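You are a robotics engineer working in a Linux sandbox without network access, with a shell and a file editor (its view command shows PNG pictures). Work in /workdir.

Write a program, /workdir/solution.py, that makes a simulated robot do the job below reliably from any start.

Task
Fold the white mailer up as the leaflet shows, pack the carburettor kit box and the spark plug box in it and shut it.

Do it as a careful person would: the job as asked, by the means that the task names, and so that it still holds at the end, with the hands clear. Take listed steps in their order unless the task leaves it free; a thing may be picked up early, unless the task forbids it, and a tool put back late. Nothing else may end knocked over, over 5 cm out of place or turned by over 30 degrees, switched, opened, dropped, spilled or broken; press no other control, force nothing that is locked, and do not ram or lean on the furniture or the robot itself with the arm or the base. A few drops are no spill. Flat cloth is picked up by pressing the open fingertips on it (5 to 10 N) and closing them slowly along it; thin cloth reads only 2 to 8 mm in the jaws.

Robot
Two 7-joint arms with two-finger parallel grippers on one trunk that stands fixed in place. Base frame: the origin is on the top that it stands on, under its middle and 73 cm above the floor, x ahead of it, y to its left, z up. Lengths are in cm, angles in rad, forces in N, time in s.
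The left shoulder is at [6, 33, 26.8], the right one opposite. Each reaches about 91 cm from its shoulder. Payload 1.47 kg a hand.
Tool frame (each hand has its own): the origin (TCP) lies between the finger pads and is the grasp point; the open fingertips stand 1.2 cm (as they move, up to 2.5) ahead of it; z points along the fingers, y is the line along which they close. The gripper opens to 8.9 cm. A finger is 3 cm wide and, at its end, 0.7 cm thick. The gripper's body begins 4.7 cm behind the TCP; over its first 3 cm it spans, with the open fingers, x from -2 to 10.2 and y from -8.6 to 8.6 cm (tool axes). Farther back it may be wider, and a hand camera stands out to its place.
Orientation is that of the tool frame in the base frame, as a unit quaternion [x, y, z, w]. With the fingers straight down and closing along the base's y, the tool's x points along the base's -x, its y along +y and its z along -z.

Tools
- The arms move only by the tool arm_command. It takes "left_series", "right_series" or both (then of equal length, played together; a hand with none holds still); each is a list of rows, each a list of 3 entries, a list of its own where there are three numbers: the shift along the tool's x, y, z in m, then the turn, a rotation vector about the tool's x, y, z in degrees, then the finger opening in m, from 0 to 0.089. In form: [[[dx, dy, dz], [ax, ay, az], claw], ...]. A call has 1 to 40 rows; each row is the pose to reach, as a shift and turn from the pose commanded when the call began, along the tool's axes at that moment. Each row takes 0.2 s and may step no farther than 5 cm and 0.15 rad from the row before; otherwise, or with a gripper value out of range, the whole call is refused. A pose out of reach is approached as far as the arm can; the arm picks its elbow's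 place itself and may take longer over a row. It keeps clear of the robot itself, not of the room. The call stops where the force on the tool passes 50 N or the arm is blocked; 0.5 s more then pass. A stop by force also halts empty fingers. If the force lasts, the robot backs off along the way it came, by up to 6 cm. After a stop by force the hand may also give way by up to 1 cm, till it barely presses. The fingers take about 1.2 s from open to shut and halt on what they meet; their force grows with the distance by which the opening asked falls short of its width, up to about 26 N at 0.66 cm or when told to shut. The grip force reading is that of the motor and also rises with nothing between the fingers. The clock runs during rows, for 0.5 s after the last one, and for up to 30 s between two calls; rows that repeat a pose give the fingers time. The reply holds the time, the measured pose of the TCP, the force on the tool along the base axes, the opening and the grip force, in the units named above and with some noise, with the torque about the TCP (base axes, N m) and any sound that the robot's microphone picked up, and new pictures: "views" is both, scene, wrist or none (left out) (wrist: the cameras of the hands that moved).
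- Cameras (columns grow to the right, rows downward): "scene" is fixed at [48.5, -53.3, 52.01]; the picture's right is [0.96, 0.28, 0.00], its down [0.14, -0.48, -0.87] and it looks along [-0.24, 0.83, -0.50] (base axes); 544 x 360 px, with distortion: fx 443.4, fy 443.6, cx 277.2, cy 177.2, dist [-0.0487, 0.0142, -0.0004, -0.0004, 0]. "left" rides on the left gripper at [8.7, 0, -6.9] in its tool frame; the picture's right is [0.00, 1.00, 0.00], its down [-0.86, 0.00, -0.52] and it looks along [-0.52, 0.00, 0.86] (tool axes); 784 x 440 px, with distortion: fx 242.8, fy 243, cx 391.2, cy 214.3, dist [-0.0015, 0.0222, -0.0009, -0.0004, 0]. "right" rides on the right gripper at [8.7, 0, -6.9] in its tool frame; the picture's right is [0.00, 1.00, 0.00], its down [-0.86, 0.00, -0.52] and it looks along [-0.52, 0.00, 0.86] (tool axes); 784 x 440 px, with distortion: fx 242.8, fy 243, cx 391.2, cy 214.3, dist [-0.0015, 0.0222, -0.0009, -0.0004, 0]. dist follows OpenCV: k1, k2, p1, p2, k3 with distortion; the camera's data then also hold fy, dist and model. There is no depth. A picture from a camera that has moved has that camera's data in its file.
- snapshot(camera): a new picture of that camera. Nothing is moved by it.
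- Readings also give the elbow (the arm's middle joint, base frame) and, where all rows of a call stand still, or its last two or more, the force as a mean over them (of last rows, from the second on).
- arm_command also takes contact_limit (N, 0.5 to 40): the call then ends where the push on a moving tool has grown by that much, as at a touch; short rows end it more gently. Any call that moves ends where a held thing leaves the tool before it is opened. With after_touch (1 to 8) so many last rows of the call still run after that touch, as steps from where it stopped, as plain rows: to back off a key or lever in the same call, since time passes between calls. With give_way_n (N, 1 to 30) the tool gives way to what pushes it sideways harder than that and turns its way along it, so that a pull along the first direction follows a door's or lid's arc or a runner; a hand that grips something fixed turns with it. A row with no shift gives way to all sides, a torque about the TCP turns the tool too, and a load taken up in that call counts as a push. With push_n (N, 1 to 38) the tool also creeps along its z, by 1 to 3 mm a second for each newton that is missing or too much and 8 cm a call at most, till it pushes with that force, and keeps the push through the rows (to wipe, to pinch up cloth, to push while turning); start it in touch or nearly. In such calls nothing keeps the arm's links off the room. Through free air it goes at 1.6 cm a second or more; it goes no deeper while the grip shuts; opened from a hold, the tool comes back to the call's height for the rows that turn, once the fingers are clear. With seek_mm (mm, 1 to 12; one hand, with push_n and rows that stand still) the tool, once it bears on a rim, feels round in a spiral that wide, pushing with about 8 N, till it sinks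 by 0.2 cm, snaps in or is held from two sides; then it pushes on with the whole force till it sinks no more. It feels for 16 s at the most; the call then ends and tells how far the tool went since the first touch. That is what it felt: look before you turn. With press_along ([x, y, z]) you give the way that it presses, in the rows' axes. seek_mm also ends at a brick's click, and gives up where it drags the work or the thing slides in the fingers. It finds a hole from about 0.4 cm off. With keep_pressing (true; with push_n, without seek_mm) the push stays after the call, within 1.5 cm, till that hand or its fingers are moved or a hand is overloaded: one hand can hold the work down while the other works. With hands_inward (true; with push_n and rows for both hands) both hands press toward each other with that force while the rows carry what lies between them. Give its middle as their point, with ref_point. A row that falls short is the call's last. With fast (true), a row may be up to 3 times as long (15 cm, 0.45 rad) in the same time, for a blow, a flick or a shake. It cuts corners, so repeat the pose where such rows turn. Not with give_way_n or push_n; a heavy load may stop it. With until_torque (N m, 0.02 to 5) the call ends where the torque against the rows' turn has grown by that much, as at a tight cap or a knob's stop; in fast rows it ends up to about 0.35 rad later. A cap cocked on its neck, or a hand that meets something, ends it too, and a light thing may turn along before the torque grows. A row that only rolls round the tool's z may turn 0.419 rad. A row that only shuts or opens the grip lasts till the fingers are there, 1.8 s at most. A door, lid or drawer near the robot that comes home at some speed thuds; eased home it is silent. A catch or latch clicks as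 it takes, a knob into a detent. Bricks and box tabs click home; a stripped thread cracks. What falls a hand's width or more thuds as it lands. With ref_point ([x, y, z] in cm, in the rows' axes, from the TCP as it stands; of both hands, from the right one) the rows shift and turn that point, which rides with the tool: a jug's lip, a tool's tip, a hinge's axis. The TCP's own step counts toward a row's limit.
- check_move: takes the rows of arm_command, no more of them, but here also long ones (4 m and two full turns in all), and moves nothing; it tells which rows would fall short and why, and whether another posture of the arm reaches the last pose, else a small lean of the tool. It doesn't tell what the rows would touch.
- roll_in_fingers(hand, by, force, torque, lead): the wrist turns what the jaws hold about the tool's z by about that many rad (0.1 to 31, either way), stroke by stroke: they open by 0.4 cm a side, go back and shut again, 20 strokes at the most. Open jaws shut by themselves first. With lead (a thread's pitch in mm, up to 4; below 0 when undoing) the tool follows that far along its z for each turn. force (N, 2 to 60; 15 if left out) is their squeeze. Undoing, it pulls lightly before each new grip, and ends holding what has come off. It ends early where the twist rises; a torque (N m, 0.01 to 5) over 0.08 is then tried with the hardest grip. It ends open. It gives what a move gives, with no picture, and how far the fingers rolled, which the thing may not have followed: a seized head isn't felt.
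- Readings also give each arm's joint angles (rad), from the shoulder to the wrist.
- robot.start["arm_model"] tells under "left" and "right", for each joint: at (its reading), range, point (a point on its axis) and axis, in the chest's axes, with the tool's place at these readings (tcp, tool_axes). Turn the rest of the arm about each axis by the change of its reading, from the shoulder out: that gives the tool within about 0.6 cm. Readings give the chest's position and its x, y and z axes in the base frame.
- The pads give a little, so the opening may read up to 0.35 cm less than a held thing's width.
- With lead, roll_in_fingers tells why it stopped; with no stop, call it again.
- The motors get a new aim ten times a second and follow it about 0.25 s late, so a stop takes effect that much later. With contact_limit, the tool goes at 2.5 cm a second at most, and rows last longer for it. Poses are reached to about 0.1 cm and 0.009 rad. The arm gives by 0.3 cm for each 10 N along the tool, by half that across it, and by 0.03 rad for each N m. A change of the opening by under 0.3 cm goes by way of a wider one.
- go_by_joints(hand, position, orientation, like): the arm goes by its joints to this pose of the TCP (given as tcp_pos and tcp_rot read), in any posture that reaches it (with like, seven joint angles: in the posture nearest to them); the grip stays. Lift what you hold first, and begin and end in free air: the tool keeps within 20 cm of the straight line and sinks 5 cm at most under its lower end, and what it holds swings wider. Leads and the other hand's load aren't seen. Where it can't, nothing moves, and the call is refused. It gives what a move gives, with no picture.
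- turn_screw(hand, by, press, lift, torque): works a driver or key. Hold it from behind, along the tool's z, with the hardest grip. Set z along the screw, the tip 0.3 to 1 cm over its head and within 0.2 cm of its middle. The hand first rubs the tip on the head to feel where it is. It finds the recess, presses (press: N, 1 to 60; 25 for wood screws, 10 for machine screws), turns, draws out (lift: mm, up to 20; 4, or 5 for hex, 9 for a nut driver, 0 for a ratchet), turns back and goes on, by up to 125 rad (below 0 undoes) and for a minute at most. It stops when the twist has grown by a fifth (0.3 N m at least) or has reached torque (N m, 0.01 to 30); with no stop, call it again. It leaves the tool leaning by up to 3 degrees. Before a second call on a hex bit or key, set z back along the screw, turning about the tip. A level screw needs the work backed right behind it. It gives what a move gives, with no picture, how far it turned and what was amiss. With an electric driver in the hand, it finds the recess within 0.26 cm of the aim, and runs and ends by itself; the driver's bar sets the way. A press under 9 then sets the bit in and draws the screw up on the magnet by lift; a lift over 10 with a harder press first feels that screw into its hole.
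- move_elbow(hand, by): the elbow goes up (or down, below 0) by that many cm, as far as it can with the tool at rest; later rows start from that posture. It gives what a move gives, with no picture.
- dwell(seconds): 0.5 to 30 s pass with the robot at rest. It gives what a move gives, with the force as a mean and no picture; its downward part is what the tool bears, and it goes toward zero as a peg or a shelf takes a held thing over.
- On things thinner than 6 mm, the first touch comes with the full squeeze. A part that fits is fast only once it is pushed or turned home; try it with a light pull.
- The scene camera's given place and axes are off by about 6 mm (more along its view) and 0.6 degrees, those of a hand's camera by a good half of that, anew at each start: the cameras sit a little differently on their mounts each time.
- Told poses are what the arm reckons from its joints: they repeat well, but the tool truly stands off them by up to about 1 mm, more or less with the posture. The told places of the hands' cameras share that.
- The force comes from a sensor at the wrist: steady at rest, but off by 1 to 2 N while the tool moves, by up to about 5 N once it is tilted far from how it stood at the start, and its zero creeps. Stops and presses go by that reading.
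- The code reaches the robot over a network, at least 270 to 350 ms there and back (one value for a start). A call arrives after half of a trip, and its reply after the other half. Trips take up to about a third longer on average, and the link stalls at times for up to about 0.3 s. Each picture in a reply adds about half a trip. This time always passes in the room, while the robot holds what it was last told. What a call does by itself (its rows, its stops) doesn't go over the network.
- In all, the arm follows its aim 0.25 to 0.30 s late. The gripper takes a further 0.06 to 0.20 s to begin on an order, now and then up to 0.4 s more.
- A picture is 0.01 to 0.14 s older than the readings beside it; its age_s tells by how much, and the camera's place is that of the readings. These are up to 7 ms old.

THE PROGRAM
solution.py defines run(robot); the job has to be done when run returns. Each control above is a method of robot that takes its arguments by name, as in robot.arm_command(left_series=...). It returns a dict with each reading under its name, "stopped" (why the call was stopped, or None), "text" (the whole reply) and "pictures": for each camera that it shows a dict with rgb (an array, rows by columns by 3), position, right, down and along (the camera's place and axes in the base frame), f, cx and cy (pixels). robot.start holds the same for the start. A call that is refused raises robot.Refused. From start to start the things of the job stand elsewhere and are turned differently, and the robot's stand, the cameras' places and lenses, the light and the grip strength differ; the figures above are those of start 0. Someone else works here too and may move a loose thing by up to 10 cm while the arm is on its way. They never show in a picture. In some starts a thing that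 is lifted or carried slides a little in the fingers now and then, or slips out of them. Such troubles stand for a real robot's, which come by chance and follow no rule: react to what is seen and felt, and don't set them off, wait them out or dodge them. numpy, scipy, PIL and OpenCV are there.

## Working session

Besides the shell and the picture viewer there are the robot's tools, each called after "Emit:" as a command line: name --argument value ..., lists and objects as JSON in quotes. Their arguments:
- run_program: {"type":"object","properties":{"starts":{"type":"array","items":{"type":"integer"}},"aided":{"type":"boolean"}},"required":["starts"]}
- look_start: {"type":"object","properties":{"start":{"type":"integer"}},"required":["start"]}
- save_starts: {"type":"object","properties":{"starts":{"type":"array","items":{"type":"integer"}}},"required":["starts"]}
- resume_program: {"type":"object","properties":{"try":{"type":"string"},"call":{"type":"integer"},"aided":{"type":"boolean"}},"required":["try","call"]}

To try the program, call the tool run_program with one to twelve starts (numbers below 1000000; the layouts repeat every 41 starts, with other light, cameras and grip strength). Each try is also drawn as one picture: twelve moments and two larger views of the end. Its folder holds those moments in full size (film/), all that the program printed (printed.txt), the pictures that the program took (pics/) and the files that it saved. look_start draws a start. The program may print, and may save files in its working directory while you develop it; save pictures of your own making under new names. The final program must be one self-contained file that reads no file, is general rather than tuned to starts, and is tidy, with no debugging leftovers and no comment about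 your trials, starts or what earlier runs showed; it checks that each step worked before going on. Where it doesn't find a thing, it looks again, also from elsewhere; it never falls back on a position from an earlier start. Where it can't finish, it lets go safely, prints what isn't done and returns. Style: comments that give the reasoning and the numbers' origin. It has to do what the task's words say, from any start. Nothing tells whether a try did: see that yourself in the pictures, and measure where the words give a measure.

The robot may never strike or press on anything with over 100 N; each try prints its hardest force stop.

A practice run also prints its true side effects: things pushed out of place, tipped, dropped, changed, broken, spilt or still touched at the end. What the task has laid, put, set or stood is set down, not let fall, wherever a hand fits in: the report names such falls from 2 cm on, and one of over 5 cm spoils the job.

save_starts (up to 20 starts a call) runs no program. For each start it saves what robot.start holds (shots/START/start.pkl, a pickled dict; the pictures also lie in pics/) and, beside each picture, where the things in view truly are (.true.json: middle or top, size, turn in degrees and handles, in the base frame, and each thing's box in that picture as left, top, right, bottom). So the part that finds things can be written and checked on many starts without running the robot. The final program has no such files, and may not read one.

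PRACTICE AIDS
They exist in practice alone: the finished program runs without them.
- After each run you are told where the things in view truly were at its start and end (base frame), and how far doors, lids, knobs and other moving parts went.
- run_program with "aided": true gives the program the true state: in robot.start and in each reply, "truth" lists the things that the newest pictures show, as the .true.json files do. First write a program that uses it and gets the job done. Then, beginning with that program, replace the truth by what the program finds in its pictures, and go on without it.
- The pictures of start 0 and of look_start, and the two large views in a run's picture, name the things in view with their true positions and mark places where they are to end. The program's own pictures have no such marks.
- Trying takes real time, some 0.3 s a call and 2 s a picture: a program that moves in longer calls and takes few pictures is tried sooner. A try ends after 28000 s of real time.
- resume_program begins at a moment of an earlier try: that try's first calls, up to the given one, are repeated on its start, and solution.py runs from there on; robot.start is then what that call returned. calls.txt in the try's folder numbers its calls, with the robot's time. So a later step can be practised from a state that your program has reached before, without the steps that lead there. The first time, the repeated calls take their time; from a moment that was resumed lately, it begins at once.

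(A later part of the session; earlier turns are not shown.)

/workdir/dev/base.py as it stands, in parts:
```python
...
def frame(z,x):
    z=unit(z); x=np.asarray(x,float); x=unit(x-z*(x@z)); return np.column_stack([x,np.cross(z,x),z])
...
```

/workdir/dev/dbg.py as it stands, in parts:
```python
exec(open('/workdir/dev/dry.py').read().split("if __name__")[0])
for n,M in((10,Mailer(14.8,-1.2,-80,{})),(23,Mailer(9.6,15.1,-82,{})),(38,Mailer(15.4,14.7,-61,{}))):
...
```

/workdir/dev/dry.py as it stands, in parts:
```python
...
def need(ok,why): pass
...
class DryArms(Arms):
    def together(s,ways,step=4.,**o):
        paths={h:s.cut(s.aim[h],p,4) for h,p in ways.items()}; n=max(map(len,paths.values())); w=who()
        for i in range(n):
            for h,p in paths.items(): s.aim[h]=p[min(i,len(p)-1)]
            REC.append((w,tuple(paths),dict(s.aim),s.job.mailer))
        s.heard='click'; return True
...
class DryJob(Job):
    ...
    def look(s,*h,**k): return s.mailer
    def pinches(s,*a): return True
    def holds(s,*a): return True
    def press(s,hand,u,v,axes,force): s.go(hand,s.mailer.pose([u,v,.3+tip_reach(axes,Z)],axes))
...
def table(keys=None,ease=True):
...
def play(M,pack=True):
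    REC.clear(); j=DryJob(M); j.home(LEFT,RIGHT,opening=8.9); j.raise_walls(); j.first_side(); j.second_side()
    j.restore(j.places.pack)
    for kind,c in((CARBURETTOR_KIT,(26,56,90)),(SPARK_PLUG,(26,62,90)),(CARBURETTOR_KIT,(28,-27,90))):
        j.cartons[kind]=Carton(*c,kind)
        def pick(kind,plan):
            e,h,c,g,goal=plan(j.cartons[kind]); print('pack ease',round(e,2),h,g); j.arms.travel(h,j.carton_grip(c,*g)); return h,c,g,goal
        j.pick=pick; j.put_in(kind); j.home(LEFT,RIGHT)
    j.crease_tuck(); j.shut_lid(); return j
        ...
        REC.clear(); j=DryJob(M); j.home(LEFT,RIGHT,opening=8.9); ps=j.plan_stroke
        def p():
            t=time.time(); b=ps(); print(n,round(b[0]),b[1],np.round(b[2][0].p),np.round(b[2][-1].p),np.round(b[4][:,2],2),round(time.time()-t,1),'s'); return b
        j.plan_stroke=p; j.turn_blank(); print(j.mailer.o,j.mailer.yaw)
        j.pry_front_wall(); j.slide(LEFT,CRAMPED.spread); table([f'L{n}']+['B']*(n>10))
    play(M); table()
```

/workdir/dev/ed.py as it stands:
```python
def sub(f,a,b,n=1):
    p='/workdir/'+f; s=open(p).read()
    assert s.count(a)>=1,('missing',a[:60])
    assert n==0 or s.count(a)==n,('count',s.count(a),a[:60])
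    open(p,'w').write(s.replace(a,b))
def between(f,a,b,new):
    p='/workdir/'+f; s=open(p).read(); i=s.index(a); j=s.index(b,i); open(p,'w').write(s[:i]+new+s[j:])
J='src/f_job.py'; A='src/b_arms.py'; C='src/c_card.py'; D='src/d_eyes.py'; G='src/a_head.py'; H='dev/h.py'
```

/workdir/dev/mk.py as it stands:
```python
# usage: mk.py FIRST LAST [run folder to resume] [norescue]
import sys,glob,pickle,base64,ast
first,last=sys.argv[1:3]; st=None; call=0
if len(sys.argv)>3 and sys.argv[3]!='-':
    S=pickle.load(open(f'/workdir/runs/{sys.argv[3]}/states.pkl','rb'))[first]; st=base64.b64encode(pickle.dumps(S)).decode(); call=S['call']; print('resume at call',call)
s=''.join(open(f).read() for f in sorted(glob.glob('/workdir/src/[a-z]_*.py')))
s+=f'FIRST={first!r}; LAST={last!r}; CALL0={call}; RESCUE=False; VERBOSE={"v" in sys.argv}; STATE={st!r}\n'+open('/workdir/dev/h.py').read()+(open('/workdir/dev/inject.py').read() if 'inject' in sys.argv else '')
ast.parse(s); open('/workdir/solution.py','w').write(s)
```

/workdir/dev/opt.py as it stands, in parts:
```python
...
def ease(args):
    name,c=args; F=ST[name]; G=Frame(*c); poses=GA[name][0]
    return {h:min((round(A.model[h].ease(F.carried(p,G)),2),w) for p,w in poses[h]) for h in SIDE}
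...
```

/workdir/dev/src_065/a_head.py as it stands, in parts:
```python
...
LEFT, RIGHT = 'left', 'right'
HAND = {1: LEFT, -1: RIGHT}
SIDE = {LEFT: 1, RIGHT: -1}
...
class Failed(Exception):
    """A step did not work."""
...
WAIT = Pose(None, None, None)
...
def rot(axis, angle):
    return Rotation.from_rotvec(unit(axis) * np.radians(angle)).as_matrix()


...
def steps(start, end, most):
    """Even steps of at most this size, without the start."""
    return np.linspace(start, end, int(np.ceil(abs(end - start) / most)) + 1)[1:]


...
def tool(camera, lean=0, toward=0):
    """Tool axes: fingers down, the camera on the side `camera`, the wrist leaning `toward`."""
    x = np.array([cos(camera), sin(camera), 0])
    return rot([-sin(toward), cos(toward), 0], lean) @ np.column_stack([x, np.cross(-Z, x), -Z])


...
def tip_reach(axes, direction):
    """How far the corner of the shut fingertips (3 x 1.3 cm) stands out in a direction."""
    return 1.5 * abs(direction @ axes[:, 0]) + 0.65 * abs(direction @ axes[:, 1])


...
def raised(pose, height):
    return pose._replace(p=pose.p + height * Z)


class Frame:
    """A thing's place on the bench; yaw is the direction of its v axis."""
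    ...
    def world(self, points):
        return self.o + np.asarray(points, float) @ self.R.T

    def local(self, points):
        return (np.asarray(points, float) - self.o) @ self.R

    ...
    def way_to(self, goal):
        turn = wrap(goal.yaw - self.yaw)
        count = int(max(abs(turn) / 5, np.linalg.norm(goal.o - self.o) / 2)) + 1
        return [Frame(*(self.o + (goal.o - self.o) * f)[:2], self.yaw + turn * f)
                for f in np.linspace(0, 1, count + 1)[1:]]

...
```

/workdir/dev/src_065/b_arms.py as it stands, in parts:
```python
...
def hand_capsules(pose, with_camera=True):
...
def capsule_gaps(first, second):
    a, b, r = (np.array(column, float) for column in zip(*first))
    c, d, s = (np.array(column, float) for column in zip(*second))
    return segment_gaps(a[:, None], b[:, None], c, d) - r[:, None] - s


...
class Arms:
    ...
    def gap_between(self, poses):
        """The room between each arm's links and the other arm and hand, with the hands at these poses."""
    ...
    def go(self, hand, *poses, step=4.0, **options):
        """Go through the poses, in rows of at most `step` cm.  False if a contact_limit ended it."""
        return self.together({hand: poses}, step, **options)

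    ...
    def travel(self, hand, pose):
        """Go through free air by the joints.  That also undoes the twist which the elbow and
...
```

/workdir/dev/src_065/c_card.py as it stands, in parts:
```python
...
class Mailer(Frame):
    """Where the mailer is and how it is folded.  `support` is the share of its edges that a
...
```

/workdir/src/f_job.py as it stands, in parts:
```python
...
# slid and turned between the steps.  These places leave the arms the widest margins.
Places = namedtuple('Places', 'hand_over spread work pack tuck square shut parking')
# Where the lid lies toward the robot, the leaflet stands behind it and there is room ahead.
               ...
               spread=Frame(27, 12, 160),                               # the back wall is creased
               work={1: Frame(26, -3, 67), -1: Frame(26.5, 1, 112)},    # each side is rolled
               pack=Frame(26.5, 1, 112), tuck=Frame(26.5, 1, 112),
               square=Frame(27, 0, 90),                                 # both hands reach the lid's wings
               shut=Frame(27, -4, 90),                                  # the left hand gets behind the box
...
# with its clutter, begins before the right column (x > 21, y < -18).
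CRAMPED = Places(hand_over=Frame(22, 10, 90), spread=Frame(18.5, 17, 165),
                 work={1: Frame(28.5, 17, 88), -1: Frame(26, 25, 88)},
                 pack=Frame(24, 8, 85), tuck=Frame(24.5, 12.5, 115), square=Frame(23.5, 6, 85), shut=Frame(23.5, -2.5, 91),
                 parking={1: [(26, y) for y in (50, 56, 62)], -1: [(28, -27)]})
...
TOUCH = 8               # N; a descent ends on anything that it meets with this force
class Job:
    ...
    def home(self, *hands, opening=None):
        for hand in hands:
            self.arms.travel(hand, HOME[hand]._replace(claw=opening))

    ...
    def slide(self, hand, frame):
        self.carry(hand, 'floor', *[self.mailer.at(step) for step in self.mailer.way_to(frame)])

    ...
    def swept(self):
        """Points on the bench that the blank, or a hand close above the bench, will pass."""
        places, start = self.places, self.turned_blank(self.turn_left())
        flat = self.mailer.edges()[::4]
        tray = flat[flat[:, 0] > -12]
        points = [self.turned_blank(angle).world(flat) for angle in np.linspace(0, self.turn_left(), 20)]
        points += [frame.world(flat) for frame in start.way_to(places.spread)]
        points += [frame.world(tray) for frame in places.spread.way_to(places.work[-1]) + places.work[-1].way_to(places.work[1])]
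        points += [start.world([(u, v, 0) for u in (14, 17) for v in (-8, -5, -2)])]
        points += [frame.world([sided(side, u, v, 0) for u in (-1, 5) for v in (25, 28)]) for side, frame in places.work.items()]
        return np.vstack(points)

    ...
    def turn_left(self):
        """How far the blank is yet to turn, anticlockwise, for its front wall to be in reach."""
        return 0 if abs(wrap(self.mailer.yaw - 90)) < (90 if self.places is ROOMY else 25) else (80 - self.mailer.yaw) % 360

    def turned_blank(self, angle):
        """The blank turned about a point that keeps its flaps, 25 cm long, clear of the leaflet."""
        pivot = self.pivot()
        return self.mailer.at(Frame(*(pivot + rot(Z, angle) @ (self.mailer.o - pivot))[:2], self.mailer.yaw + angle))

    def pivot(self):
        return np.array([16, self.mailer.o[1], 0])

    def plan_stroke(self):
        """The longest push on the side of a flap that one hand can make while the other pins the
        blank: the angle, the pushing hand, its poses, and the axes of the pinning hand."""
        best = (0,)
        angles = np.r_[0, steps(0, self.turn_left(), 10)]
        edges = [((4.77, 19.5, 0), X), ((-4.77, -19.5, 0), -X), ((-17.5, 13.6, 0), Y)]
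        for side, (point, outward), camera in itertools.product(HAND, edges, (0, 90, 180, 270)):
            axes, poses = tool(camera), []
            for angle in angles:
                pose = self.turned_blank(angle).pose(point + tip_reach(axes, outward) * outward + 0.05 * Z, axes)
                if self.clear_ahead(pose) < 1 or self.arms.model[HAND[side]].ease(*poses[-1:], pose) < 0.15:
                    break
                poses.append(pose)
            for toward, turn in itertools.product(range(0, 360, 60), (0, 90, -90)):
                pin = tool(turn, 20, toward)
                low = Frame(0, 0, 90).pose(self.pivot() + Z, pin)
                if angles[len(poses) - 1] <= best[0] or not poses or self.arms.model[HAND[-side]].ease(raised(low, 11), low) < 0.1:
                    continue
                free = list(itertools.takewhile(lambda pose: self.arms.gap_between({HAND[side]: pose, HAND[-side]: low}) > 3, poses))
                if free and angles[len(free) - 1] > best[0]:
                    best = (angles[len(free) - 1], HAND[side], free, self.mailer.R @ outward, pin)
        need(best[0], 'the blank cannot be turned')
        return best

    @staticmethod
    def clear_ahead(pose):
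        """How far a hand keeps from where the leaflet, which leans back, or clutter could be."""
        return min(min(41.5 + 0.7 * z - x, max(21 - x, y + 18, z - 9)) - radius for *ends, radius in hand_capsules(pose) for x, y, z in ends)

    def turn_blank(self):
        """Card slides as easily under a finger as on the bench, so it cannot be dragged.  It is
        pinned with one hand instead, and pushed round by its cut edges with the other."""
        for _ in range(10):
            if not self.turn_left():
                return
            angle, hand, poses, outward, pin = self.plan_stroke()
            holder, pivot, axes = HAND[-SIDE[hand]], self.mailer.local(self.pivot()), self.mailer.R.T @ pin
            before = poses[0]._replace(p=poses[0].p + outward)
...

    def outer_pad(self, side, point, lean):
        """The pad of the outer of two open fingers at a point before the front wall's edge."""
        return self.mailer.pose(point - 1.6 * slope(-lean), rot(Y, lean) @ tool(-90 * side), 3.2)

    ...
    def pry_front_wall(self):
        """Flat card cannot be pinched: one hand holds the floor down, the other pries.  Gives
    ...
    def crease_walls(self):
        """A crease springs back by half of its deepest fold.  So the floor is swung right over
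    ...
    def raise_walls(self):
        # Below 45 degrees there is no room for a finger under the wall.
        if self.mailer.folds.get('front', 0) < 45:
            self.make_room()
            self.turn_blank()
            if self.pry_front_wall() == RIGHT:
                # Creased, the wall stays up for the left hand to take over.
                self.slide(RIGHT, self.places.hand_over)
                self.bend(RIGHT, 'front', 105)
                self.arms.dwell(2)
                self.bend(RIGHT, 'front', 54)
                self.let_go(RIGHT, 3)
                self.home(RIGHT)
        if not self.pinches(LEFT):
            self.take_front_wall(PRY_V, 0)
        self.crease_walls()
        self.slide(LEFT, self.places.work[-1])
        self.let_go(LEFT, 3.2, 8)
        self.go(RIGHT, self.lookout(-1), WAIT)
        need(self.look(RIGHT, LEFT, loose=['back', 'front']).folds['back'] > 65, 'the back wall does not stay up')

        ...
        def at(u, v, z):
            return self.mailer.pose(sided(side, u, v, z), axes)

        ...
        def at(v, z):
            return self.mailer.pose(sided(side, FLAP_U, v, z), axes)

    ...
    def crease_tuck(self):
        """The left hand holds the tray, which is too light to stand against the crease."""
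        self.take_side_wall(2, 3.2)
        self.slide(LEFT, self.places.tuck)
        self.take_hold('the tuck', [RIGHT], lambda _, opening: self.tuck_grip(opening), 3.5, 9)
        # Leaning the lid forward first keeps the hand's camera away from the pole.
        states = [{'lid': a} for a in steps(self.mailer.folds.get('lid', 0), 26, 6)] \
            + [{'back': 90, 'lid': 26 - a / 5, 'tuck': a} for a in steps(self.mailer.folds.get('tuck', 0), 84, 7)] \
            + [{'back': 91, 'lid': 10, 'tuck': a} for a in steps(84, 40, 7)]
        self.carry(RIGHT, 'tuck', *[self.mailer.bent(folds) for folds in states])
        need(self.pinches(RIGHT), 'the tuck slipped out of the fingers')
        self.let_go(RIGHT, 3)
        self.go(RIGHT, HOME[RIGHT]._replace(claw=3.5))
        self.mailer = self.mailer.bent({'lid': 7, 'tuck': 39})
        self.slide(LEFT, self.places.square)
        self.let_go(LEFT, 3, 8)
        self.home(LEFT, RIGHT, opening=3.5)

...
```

View /workdir/runs/068_start10/pics/000_scene.png

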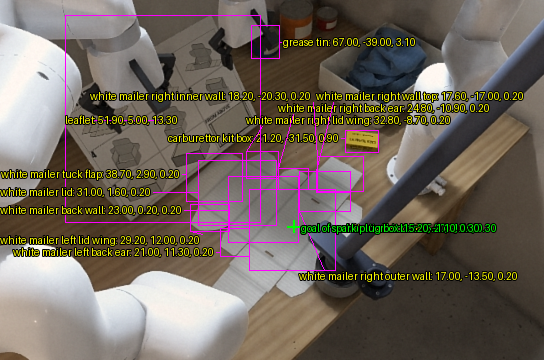

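View /workdir/runs/068_start10/pics/000_right.png

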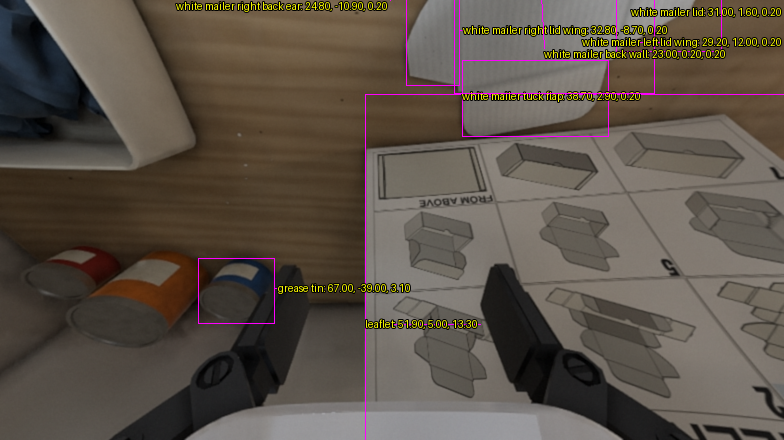

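```bash
cd /workdir/dev; cat > e1.py <<'E'
from ed import *
between(J,"    def turned_blank(self, angle):","    def outer_pad(",'''    def pivot(self):
        """Turned about this point, the blank's flaps, 25 cm long, keep clear of the leaflet."""
        return np.array([16, self.mailer.o[1], 0])

    def turned_blank(self, pivot, angle):
        return self.mailer.at(Frame(*(pivot + rot(Z, angle) @ (self.mailer.o - pivot))[:2], self.mailer.yaw + angle))

    @staticmethod
    def clear_ahead(pose, pivot):
        """How far a hand keeps from where the leaflet, which leans back, could be, and from the
        clutter, which begins a hand's breadth beyond the blank's flaps."""
        return min(min(41.5 + 0.7 * z - x, max(21 - x, y + 31 - pivot[1], z - 9)) - radius
                   for *ends, radius in hand_capsules(pose) for x, y, z in ends)

    def plan_stroke(self, pivot):
        """The longest push on the side of a flap that one hand can make while the other pins the
        blank: the angle, the pushing hand, its poses, and the axes of the pinning hand."""
        best = (0,)
        angles = np.r_[0, steps(0, self.turn_left(), 10)]
        edges = [((4.77, 19.5, 0), X), ((-17.5, 13.6, 0), Y), ((-4.77, -19.5, 0), -X)]
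        for side, (point, outward), camera in itertools.product(HAND, edges, (0, 90, 180, 270)):
            axes, poses = tool(camera), []
            for angle in angles:
                pose = self.turned_blank(pivot, angle).pose(point + tip_reach(axes, outward) * outward + 0.05 * Z, axes)
                if self.clear_ahead(pose, pivot) < 1 or self.arms.model[HAND[side]].ease(*poses[:1], *poses[-1:], pose) < 0.15:
                    break
                poses.append(pose)
            for toward, turn in itertools.product(range(0, 360, 60), (0, 90, -90, 180)):
                pin = tool(turn, 20, toward)
                low = Frame(0, 0, 90).pose(pivot + Z, pin)
                if not poses or angles[len(poses) - 1] <= best[0] or self.arms.model[HAND[-side]].ease(raised(low, 11), low) < 0.1:
                    continue
                free = list(itertools.takewhile(lambda pose: self.arms.gap_between({HAND[side]: pose, HAND[-side]: low}) > 3
                                                and capsule_gaps(hand_capsules(pose), hand_capsules(low)).min() > 2, poses))
                if free and angles[len(free) - 1] > best[0]:
                    best = (angles[len(free) - 1], HAND[side], free, self.mailer.R @ outward, pin)
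        need(best[0], 'the blank cannot be turned')
        return best

    def turn_blank(self):
        """Card slides as easily under a finger as on the bench, so it cannot be dragged.  It is
        pinned with one hand instead, and pushed round by its cut edges with the other."""
        pivot = self.pivot()
        for _ in range(10):
            if not self.turn_left():
                return
            pinned = self.mailer.local(pivot)
            need(np.linalg.norm(pinned) < 12 and np.abs(pinned).min() < 7, 'the mailer has been moved')
            angle, hand, poses, outward, pin = self.plan_stroke(pivot)
            holder, axes = HAND[-SIDE[hand]], self.mailer.R.T @ pin
            before = poses[0]._replace(p=poses[0].p + outward)
            self.arms.travel(holder, self.mailer.pose(pinned + 12 * Z, axes))
            self.press(holder, *pinned[:2], axes, 11)
            self.arms.travel(hand, raised(before, 12))
            need(self.go(hand, raised(before, 1), WAIT, contact_limit=TOUCH), 'something lies beside the blank')
            self.go(hand, before, WAIT, WAIT, *poses, WAIT, step=2)
            self.mailer = self.turned_blank(pivot, angle)
            self.arms.together({name: [raised(self.arms.aim[name], 12), WAIT] for name in SIDE})
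            self.look(LEFT, RIGHT)
            self.home(hand, holder)
        raise Failed('the blank does not turn')

''')
sub(J,"places, start = self.places, self.turned_blank(self.turn_left())","places, start = self.places, self.turned_blank(self.pivot(), self.turn_left())")
sub(J,"points = [self.turned_blank(angle).world(flat)","points = [self.turned_blank(self.pivot(), angle).world(flat)")
sub('dev/dry.py',"def p():\n            t=time.time(); b=ps()","def p(pv):\n            t=time.time(); b=ps(pv)")
E
python e1.py; time python dry.py
```

```text
10 90 left [ 35. -12.   2.] [27. 17.  2.] [ 0.17 -0.3  -0.94] 5.2 s
10 70 left [36. -5.  2.] [27. 17.  2.] [ 0.17 -0.3  -0.94] 2.1 s
[17.12763114 -1.61042417  0.        ] 80.0
home L10m=0.4
turn_blank L10m=0.4
press<turn_blank L10m=0.4
turn_blank L10m=0.4
 el=-5.3 L10m=0.0 pole=-0.1
23 76 right [29.  3.  2.] [31. 25.  2.] [ 0.17  0.3  -0.94] 9.7 s
23 86 left [33.  1.  2.] [32. 31.  2.] [ 0.17  0.3  -0.94] 3.1 s
[22.0867617  13.12229124  0.        ] 80.0
turn_blank L23l=0.9
 L23m=-0.3 pole=-0.2
38 113 right [20. -5.  2.] [33. 26.  2.] [ 0.17  0.3  -0.94] 13.4 s
38 9 left [33. 26.  2.] [31. 28.  2.] [ 0.17  0.3  -0.94] 4.4 sTraceback (most recent call last):
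  File "/workdir/dev/dry.py", line 83, in <module>
    j.plan_stroke=p; j.turn_blank(); print(j.mailer.o,j.mailer.yaw)
                     ~~~~~~~~~~~~^^
  File "<string>", line 1154, in turn_blank
  File "/workdir/dev/dry.py", line 82, in p
    t=time.time(); b=ps(pv); print(n,round(b[0]),b[1],np.round(b[2][0].p),np.round(b[2][-1].p),np.round(b[4][:,2],2),round(time.time()-t,1),'s'); return b
                                                 ~^^^
IndexError: tuple index out of range

real	0m45.276s
user	0m44.696s
sys	0m0.058s
```

```bash
cd /workdir/dev; cat > e1.py <<'E'
from ed import *
sub(J,"edges = [((4.77, 19.5, 0), X), ((-17.5, 13.6, 0), Y), ((-4.77, -19.5, 0), -X)]","edges = [((4.77, 19.5, 0), X), ((-17.5, 13.6, 0), Y), ((-4.77, -19.5, 0), -X), ((11.45, 7.5, 0), X)]")
between('dev/dry.py',"        j.pry_front_wall(); j.slide","    play(M)","        j.raise_walls(); table([f'L{n}']+['B']*(n>10))\n")
sub('dev/dry.py',"    play(M); table()","    play(Mailer(22,13,80,{})); table()")
E
python e1.py; time python dry.py
```

```text
10 90 left [ 35. -12.   2.] [27. 17.  2.] [ 0.17 -0.3  -0.94] 9.4 s
10 70 left [36. -5.  2.] [27. 17.  2.] [ 0.17 -0.3  -0.94] 4.6 s
[17.12763114 -1.61042417  0.        ] 80.0
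home L10m=0.4
turn_blank L10m=0.4
press<turn_blank L10m=0.4
turn_blank L10m=0.4
crease_walls<raise_walls el=-7.7 L10m=0.0 pole=0.1 er=-0.0
press<crease_walls<raise_walls er=0.0 L10m=0.0 pole=0.1
crease_walls<raise_walls L10m=0.0 pole=0.1 el=-1.5 er=-0.3
home<crease_walls<raise_walls L10m=0.0 pole=0.1
crease_walls<raise_walls el=-10.0 L10m=0.0 pole=0.1
raise_walls el=-6.6 L10m=-0.1 pole=-1.2
23 76 right [29.  3.  2.] [31. 25.  2.] [ 0.17  0.3  -0.94] 11.7 s
23 86 left [33.  1.  2.] [32. 31.  2.] [ 0.17  0.3  -0.94] 5.2 s
[22.0867617  13.12229124  0.        ] 80.0
turn_blank L23l=0.9
crease_walls<raise_walls L23m=-0.3 pole=-0.2 er=-0.0
press<crease_walls<raise_walls er=0.0 L23m=0.2 pole=-0.1
crease_walls<raise_walls L23m=0.2 pole=-0.1 er=-0.3
home<crease_walls<raise_walls L23m=0.2 pole=-0.1
crease_walls<raise_walls el=0.2 L23m=0.2 pole=-0.1
raise_walls L23m=-0.6 pole=-1.2
38 113 right [20. -5.  2.] [33. 26.  2.] [ 0.17  0.3  -0.94] 14.1 s
38 28 left [31. 12.  2.] [31. 19.  2.] [ 0.17  0.3  -0.94] 3.1 s
[16.46628758 14.32240777  0.        ] 80.0
home L38m=1.0
turn_blank L38m=1.0
press<turn_blank L38m=1.0
turn_blank L38m=1.0
crease_walls<raise_walls L38m=0.8 pole=-0.4 er=-0.0
press<crease_walls<raise_walls er=0.0 L38m=0.8 pole=-0.1
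crease_walls<raise_walls L38m=0.8 pole=-0.1 er=-0.3
home<crease_walls<raise_walls L38m=0.8 pole=-0.1
crease_walls<raise_walls L38m=0.8 pole=-0.1 el=0.3
raise_walls L38m=0.0 pole=-1.2
pack ease 0.38 left (0, 28, -1)
pack ease 0.44 left (0, 28, -1)
pack ease 0.47 right (0, 28, -1)
crease_walls<raise_walls L10l=0.7 L23l=0.7 L10m=-6.2 L23m=-7.2 L38m=-6.7 er=-0.6
press<crease_walls<raise_walls er=0.2 L10m=-6.2 L23m=-7.2 L38m=-6.7
crease_walls<raise_walls L10m=-6.2 L23m=-7.2 L38m=-6.7 er=-0.7
home<crease_walls<raise_walls L10m=-6.2 L23m=-7.2 L38m=-6.7
crease_walls<raise_walls L10l=0.9 L10m=-6.2 L23m=-7.2 L38m=-6.7
raise_walls L23l=0.2 L38l=0.8 L10m=-5.6 L23m=-5.0 L38m=-6.7 Bm=-3.5
let_go<raise_walls L23l=-0.4 L38l=0.1 Bm=-3.5
raise_walls Bm=-3.5
take_hold<take_front_wall<hold_front_upright Bm=-3.5
hold_front_upright<first_side Bm=-3.5
fold_ears<clasp_ears<first_side L10r=-2.4 Br=-6.3 Bm=-3.5
clasp_ears<first_side Br=-0.7 Bm=-3.5
let_go<clasp_ears<first_side Bm=-3.5
first_side Bm=-6.2 Br=0.1
fold_ears<first_side L10l=-4.2 L23l=-4.6 L38l=-3.9 Bm=-2.6
raise_flap<roll_flap<first_side L10l=-3.6 L23l=-2.0 L38l=-1.4 Bm=-2.6 Br=-0.7
roll_flap<first_side Bm=-2.6
latch<first_side Bm=-2.6
press_top<latch<first_side Bm=-2.6
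latch<first_side Bm=-2.6
press_top<latch<first_side Bm=-2.6
latch<first_side Bm=-2.6
first_side Bm=-2.6
let_go<first_side Br=-0.6 Bm=-2.6
first_side Bm=-2.6
second_side Bm=-6.2 Br=-4.6
raise_flap<roll_flap<second_side Br=-6.5 Bm=-3.5
roll_flap<second_side Bm=-3.5
pick<put_in Br=-7.8
put_in L10r=-0.7 Br=-5.5
take_hold<crease_tuck Br=1.0
carry_by_wings<enter_wings<shut_lid L23l=-0.6 L38l=0.0 L38r=-0.6
let_go<shut_lid L10l=0.2 L23l=-2.0 L38l=-1.3
shut_lid L10l=0.4 L23l=-1.2 L38l=-0.5 Br=-0.0
real	1m13.291s
user	1m12.578s
sys	0m0.104s
```

```bash
cd /workdir/dev; cat > e1.py <<'E'
from ed import *
sub(J,"        self.crease_walls()\n        self.slide(LEFT, self.places.work[-1])","        self.crease_walls()\n        self.slide(LEFT, self.places.slant)\n        self.slide(LEFT, self.places.work[-1])")
sub(J,"hand_over spread work pack tuck square","hand_over spread slant work pack square")
sub(J,"               pack=Frame(26.5, 1, 112), tuck=Frame(26.5, 1, 112),\n","               pack=Frame(26.5, 1, 112),\n")
sub(J,"               work={1: Frame(26, -3, 67)","               slant=Frame(26.5, 1, 112),                               # the right hand reaches the tuck\n               work={1: Frame(26, -3, 67)")
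sub(J,"spread=Frame(18.5, 17, 165),","spread=Frame(18.5, 17, 165), slant=Frame(24.5, 12.5, 115),")
sub(J,"pack=Frame(24, 8, 85), tuck=Frame(24.5, 12.5, 115), ","pack=Frame(24, 8, 85), ")
sub(J,"self.places.tuck","self.places.slant")
sub(J,"for frame in places.spread.way_to(places.work[-1]) + places.work[-1].way_to(places.work[1])]","for a, b in itertools.pairwise([places.spread, places.slant, places.work[-1], places.work[1]])\n                   for frame in a.way_to(b)]")
sub('dev/dry.py',"def pinches(s,*a): return True","def pinches(s,h,*a): return s.arms.aim[h].claw==0 and s.arms.aim[h].p[2]<20")
sub('dev/dry.py',"REC.clear(); j=DryJob(M); j.home(LEFT,RIGHT,opening=8.9); j.raise_walls()","REC.clear(); j=DryJob(M); j.places=CRAMPED; j.home(LEFT,RIGHT,opening=8.9); j.raise_walls()")
E
python e1.py; python --version; time python dry.py
```

```text
Python 3.13.15
10 90 left [ 35. -12.   2.] [27. 17.  2.] [ 0.17 -0.3  -0.94] 9.4 s
10 70 left [36. -5.  2.] [27. 17.  2.] [ 0.17 -0.3  -0.94] 4.8 s
[17.12763114 -1.61042417  0.        ] 80.0
home L10m=0.4
turn_blank L10m=0.4
press<turn_blank L10m=0.4
turn_blank L10m=0.4
crease_walls<raise_walls L10m=0.0 pole=0.1 er=-0.0
press<crease_walls<raise_walls er=0.0 L10m=0.0 pole=0.1
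crease_walls<raise_walls L10m=0.0 pole=0.1 er=-0.3
home<crease_walls<raise_walls L10m=0.0 pole=0.1
crease_walls<raise_walls el=0.3 L10m=0.0 pole=0.1
raise_walls L10m=-0.1 pole=0.5
23 76 right [29.  3.  2.] [31. 25.  2.] [ 0.17  0.3  -0.94] 11.7 s
23 86 left [33.  1.  2.] [32. 31.  2.] [ 0.17  0.3  -0.94] 5.0 s
[22.0867617  13.12229124  0.        ] 80.0
turn_blank L23l=0.9
crease_walls<raise_walls L23m=-0.3 pole=-0.2 er=-0.0
press<crease_walls<raise_walls er=0.0 L23m=0.2 pole=-0.1
crease_walls<raise_walls L23m=0.2 pole=-0.1 er=-0.3
home<crease_walls<raise_walls L23m=0.2 pole=-0.1
crease_walls<raise_walls el=0.2 L23m=0.2 pole=-0.1
raise_walls L23m=-1.5 pole=0.5
38 113 right [20. -5.  2.] [33. 26.  2.] [ 0.17  0.3  -0.94] 12.6 s
38 28 left [31. 12.  2.] [31. 19.  2.] [ 0.17  0.3  -0.94] 3.1 s
[16.46628758 14.32240777  0.        ] 80.0
home L38m=1.0
turn_blank L38m=1.0
press<turn_blank L38m=1.0
turn_blank L38m=1.0
crease_walls<raise_walls L38m=0.8 pole=-0.4 er=-0.0
press<crease_walls<raise_walls er=0.0 L38m=0.8 pole=-0.1
crease_walls<raise_walls L38m=0.8 pole=-0.1 er=-0.3
home<crease_walls<raise_walls L38m=0.8 pole=-0.1
crease_walls<raise_walls L38m=0.8 pole=-0.1 el=0.3
raise_walls L38m=-0.9 pole=0.5
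pack ease 0.37 left (0, 28, -1)
pack ease 0.35 left (0, 28, -1)
pack ease 0.47 right (0, 28, -1)
crease_walls<raise_walls L10m=0.0 L23m=-0.3 L38m=0.4 pole=-0.2 er=-0.0
press<crease_walls<raise_walls er=0.0 L10m=0.0 L23m=0.2 L38m=0.8 pole=-0.1
crease_walls<raise_walls L10m=0.0 L23m=0.2 L38m=0.8 pole=-0.1 er=-0.3
home<crease_walls<raise_walls L10m=0.0 L23m=0.2 L38m=0.8 pole=-0.1
crease_walls<raise_walls el=0.2 L10m=0.0 L23m=0.2 L38m=0.8 pole=-0.1
raise_walls L10m=-0.1 L23m=-1.5 L38m=-0.9 pole=0.5
fold_ears<clasp_ears<first_side er=-0.0
pick<put_in Br=-7.8
put_in Br=-5.5
let_go<shut_lid L23l=1.2
real	1m10.210s
user	1m8.910s
sys	0m0.104s
```

```bash
cd /workdir/dev; cat > e1.py <<'E'
from ed import *
between(J,"Places = namedtuple(","PRY_V =",'''Places = namedtuple('Places', 'hand_over spread detour work pack tuck square shut parking')
# Where the lid lies toward the robot, the leaflet stands behind it and there is room ahead.
ROOMY = Places(hand_over=Frame(25, 4, 95),                              # either hand reaches the front wall
               spread=Frame(27, 12, 160), detour=[],                    # the back wall is creased; the way on
               work={1: Frame(26, -3, 67), -1: Frame(26.5, 1, 112)},    # each side is rolled
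               pack=Frame(26.5, 1, 112), tuck=Frame(26.5, 1, 112),
               square=Frame(27, 0, 90),                                 # both hands reach the lid's wings
               shut=Frame(27, -4, 90),                                  # the left hand gets behind the box
               parking={1: [(26, y) for y in (38, 44, 50, 56, 62)], -1: [(26, -34)]})   # for cartons in the way
# Where it lies away from the robot, the leaflet stands ahead (x > 42) and the back of the bench,
# with its clutter, may begin before the right column (x > 21, y < -18).
CRAMPED = Places(hand_over=Frame(22, 10, 90), spread=Frame(18.5, 17, 165), detour=[Frame(21.5, 14, 120)],
                 work={1: Frame(28.5, 17, 88), -1: Frame(26, 25, 88)},
                 pack=Frame(24, 8, 85), tuck=Frame(24.5, 12.5, 115), square=Frame(23.5, 6, 85), shut=Frame(23.5, -2.5, 91),
                 parking={1: [(26, y) for y in (50, 56, 62)], -1: [(28, -27)]})

''')
sub(J,"        self.slide(LEFT, self.places.slant)\n        self.slide(LEFT, self.places.work[-1])","        for frame in [*self.places.detour, self.places.work[-1]]:\n            self.slide(LEFT, frame)")
sub(J,"self.places.slant","self.places.tuck")
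sub(J,"        points += [frame.world(tray) for a, b in itertools.pairwise([places.spread, places.slant, places.work[-1], places.work[1]])\n                   for frame in a.way_to(b)]",
"        stations = [places.spread, *places.detour, places.work[-1], places.work[1]]\n        points += [frame.world(tray) for a, b in zip(stations, stations[1:]) for frame in a.way_to(b)]")
E
python e1.py; python dry.py | grep -E '^raise_walls'; python mk.py survey shut_lid - v
```

```text
raise_walls L10m=0.1 pole=0.3
raise_walls L23m=-0.6 pole=0.3
raise_walls L38m=0.1 pole=0.3
raise_walls L10m=0.1 L23m=-0.6 L38m=0.1 pole=0.3
```

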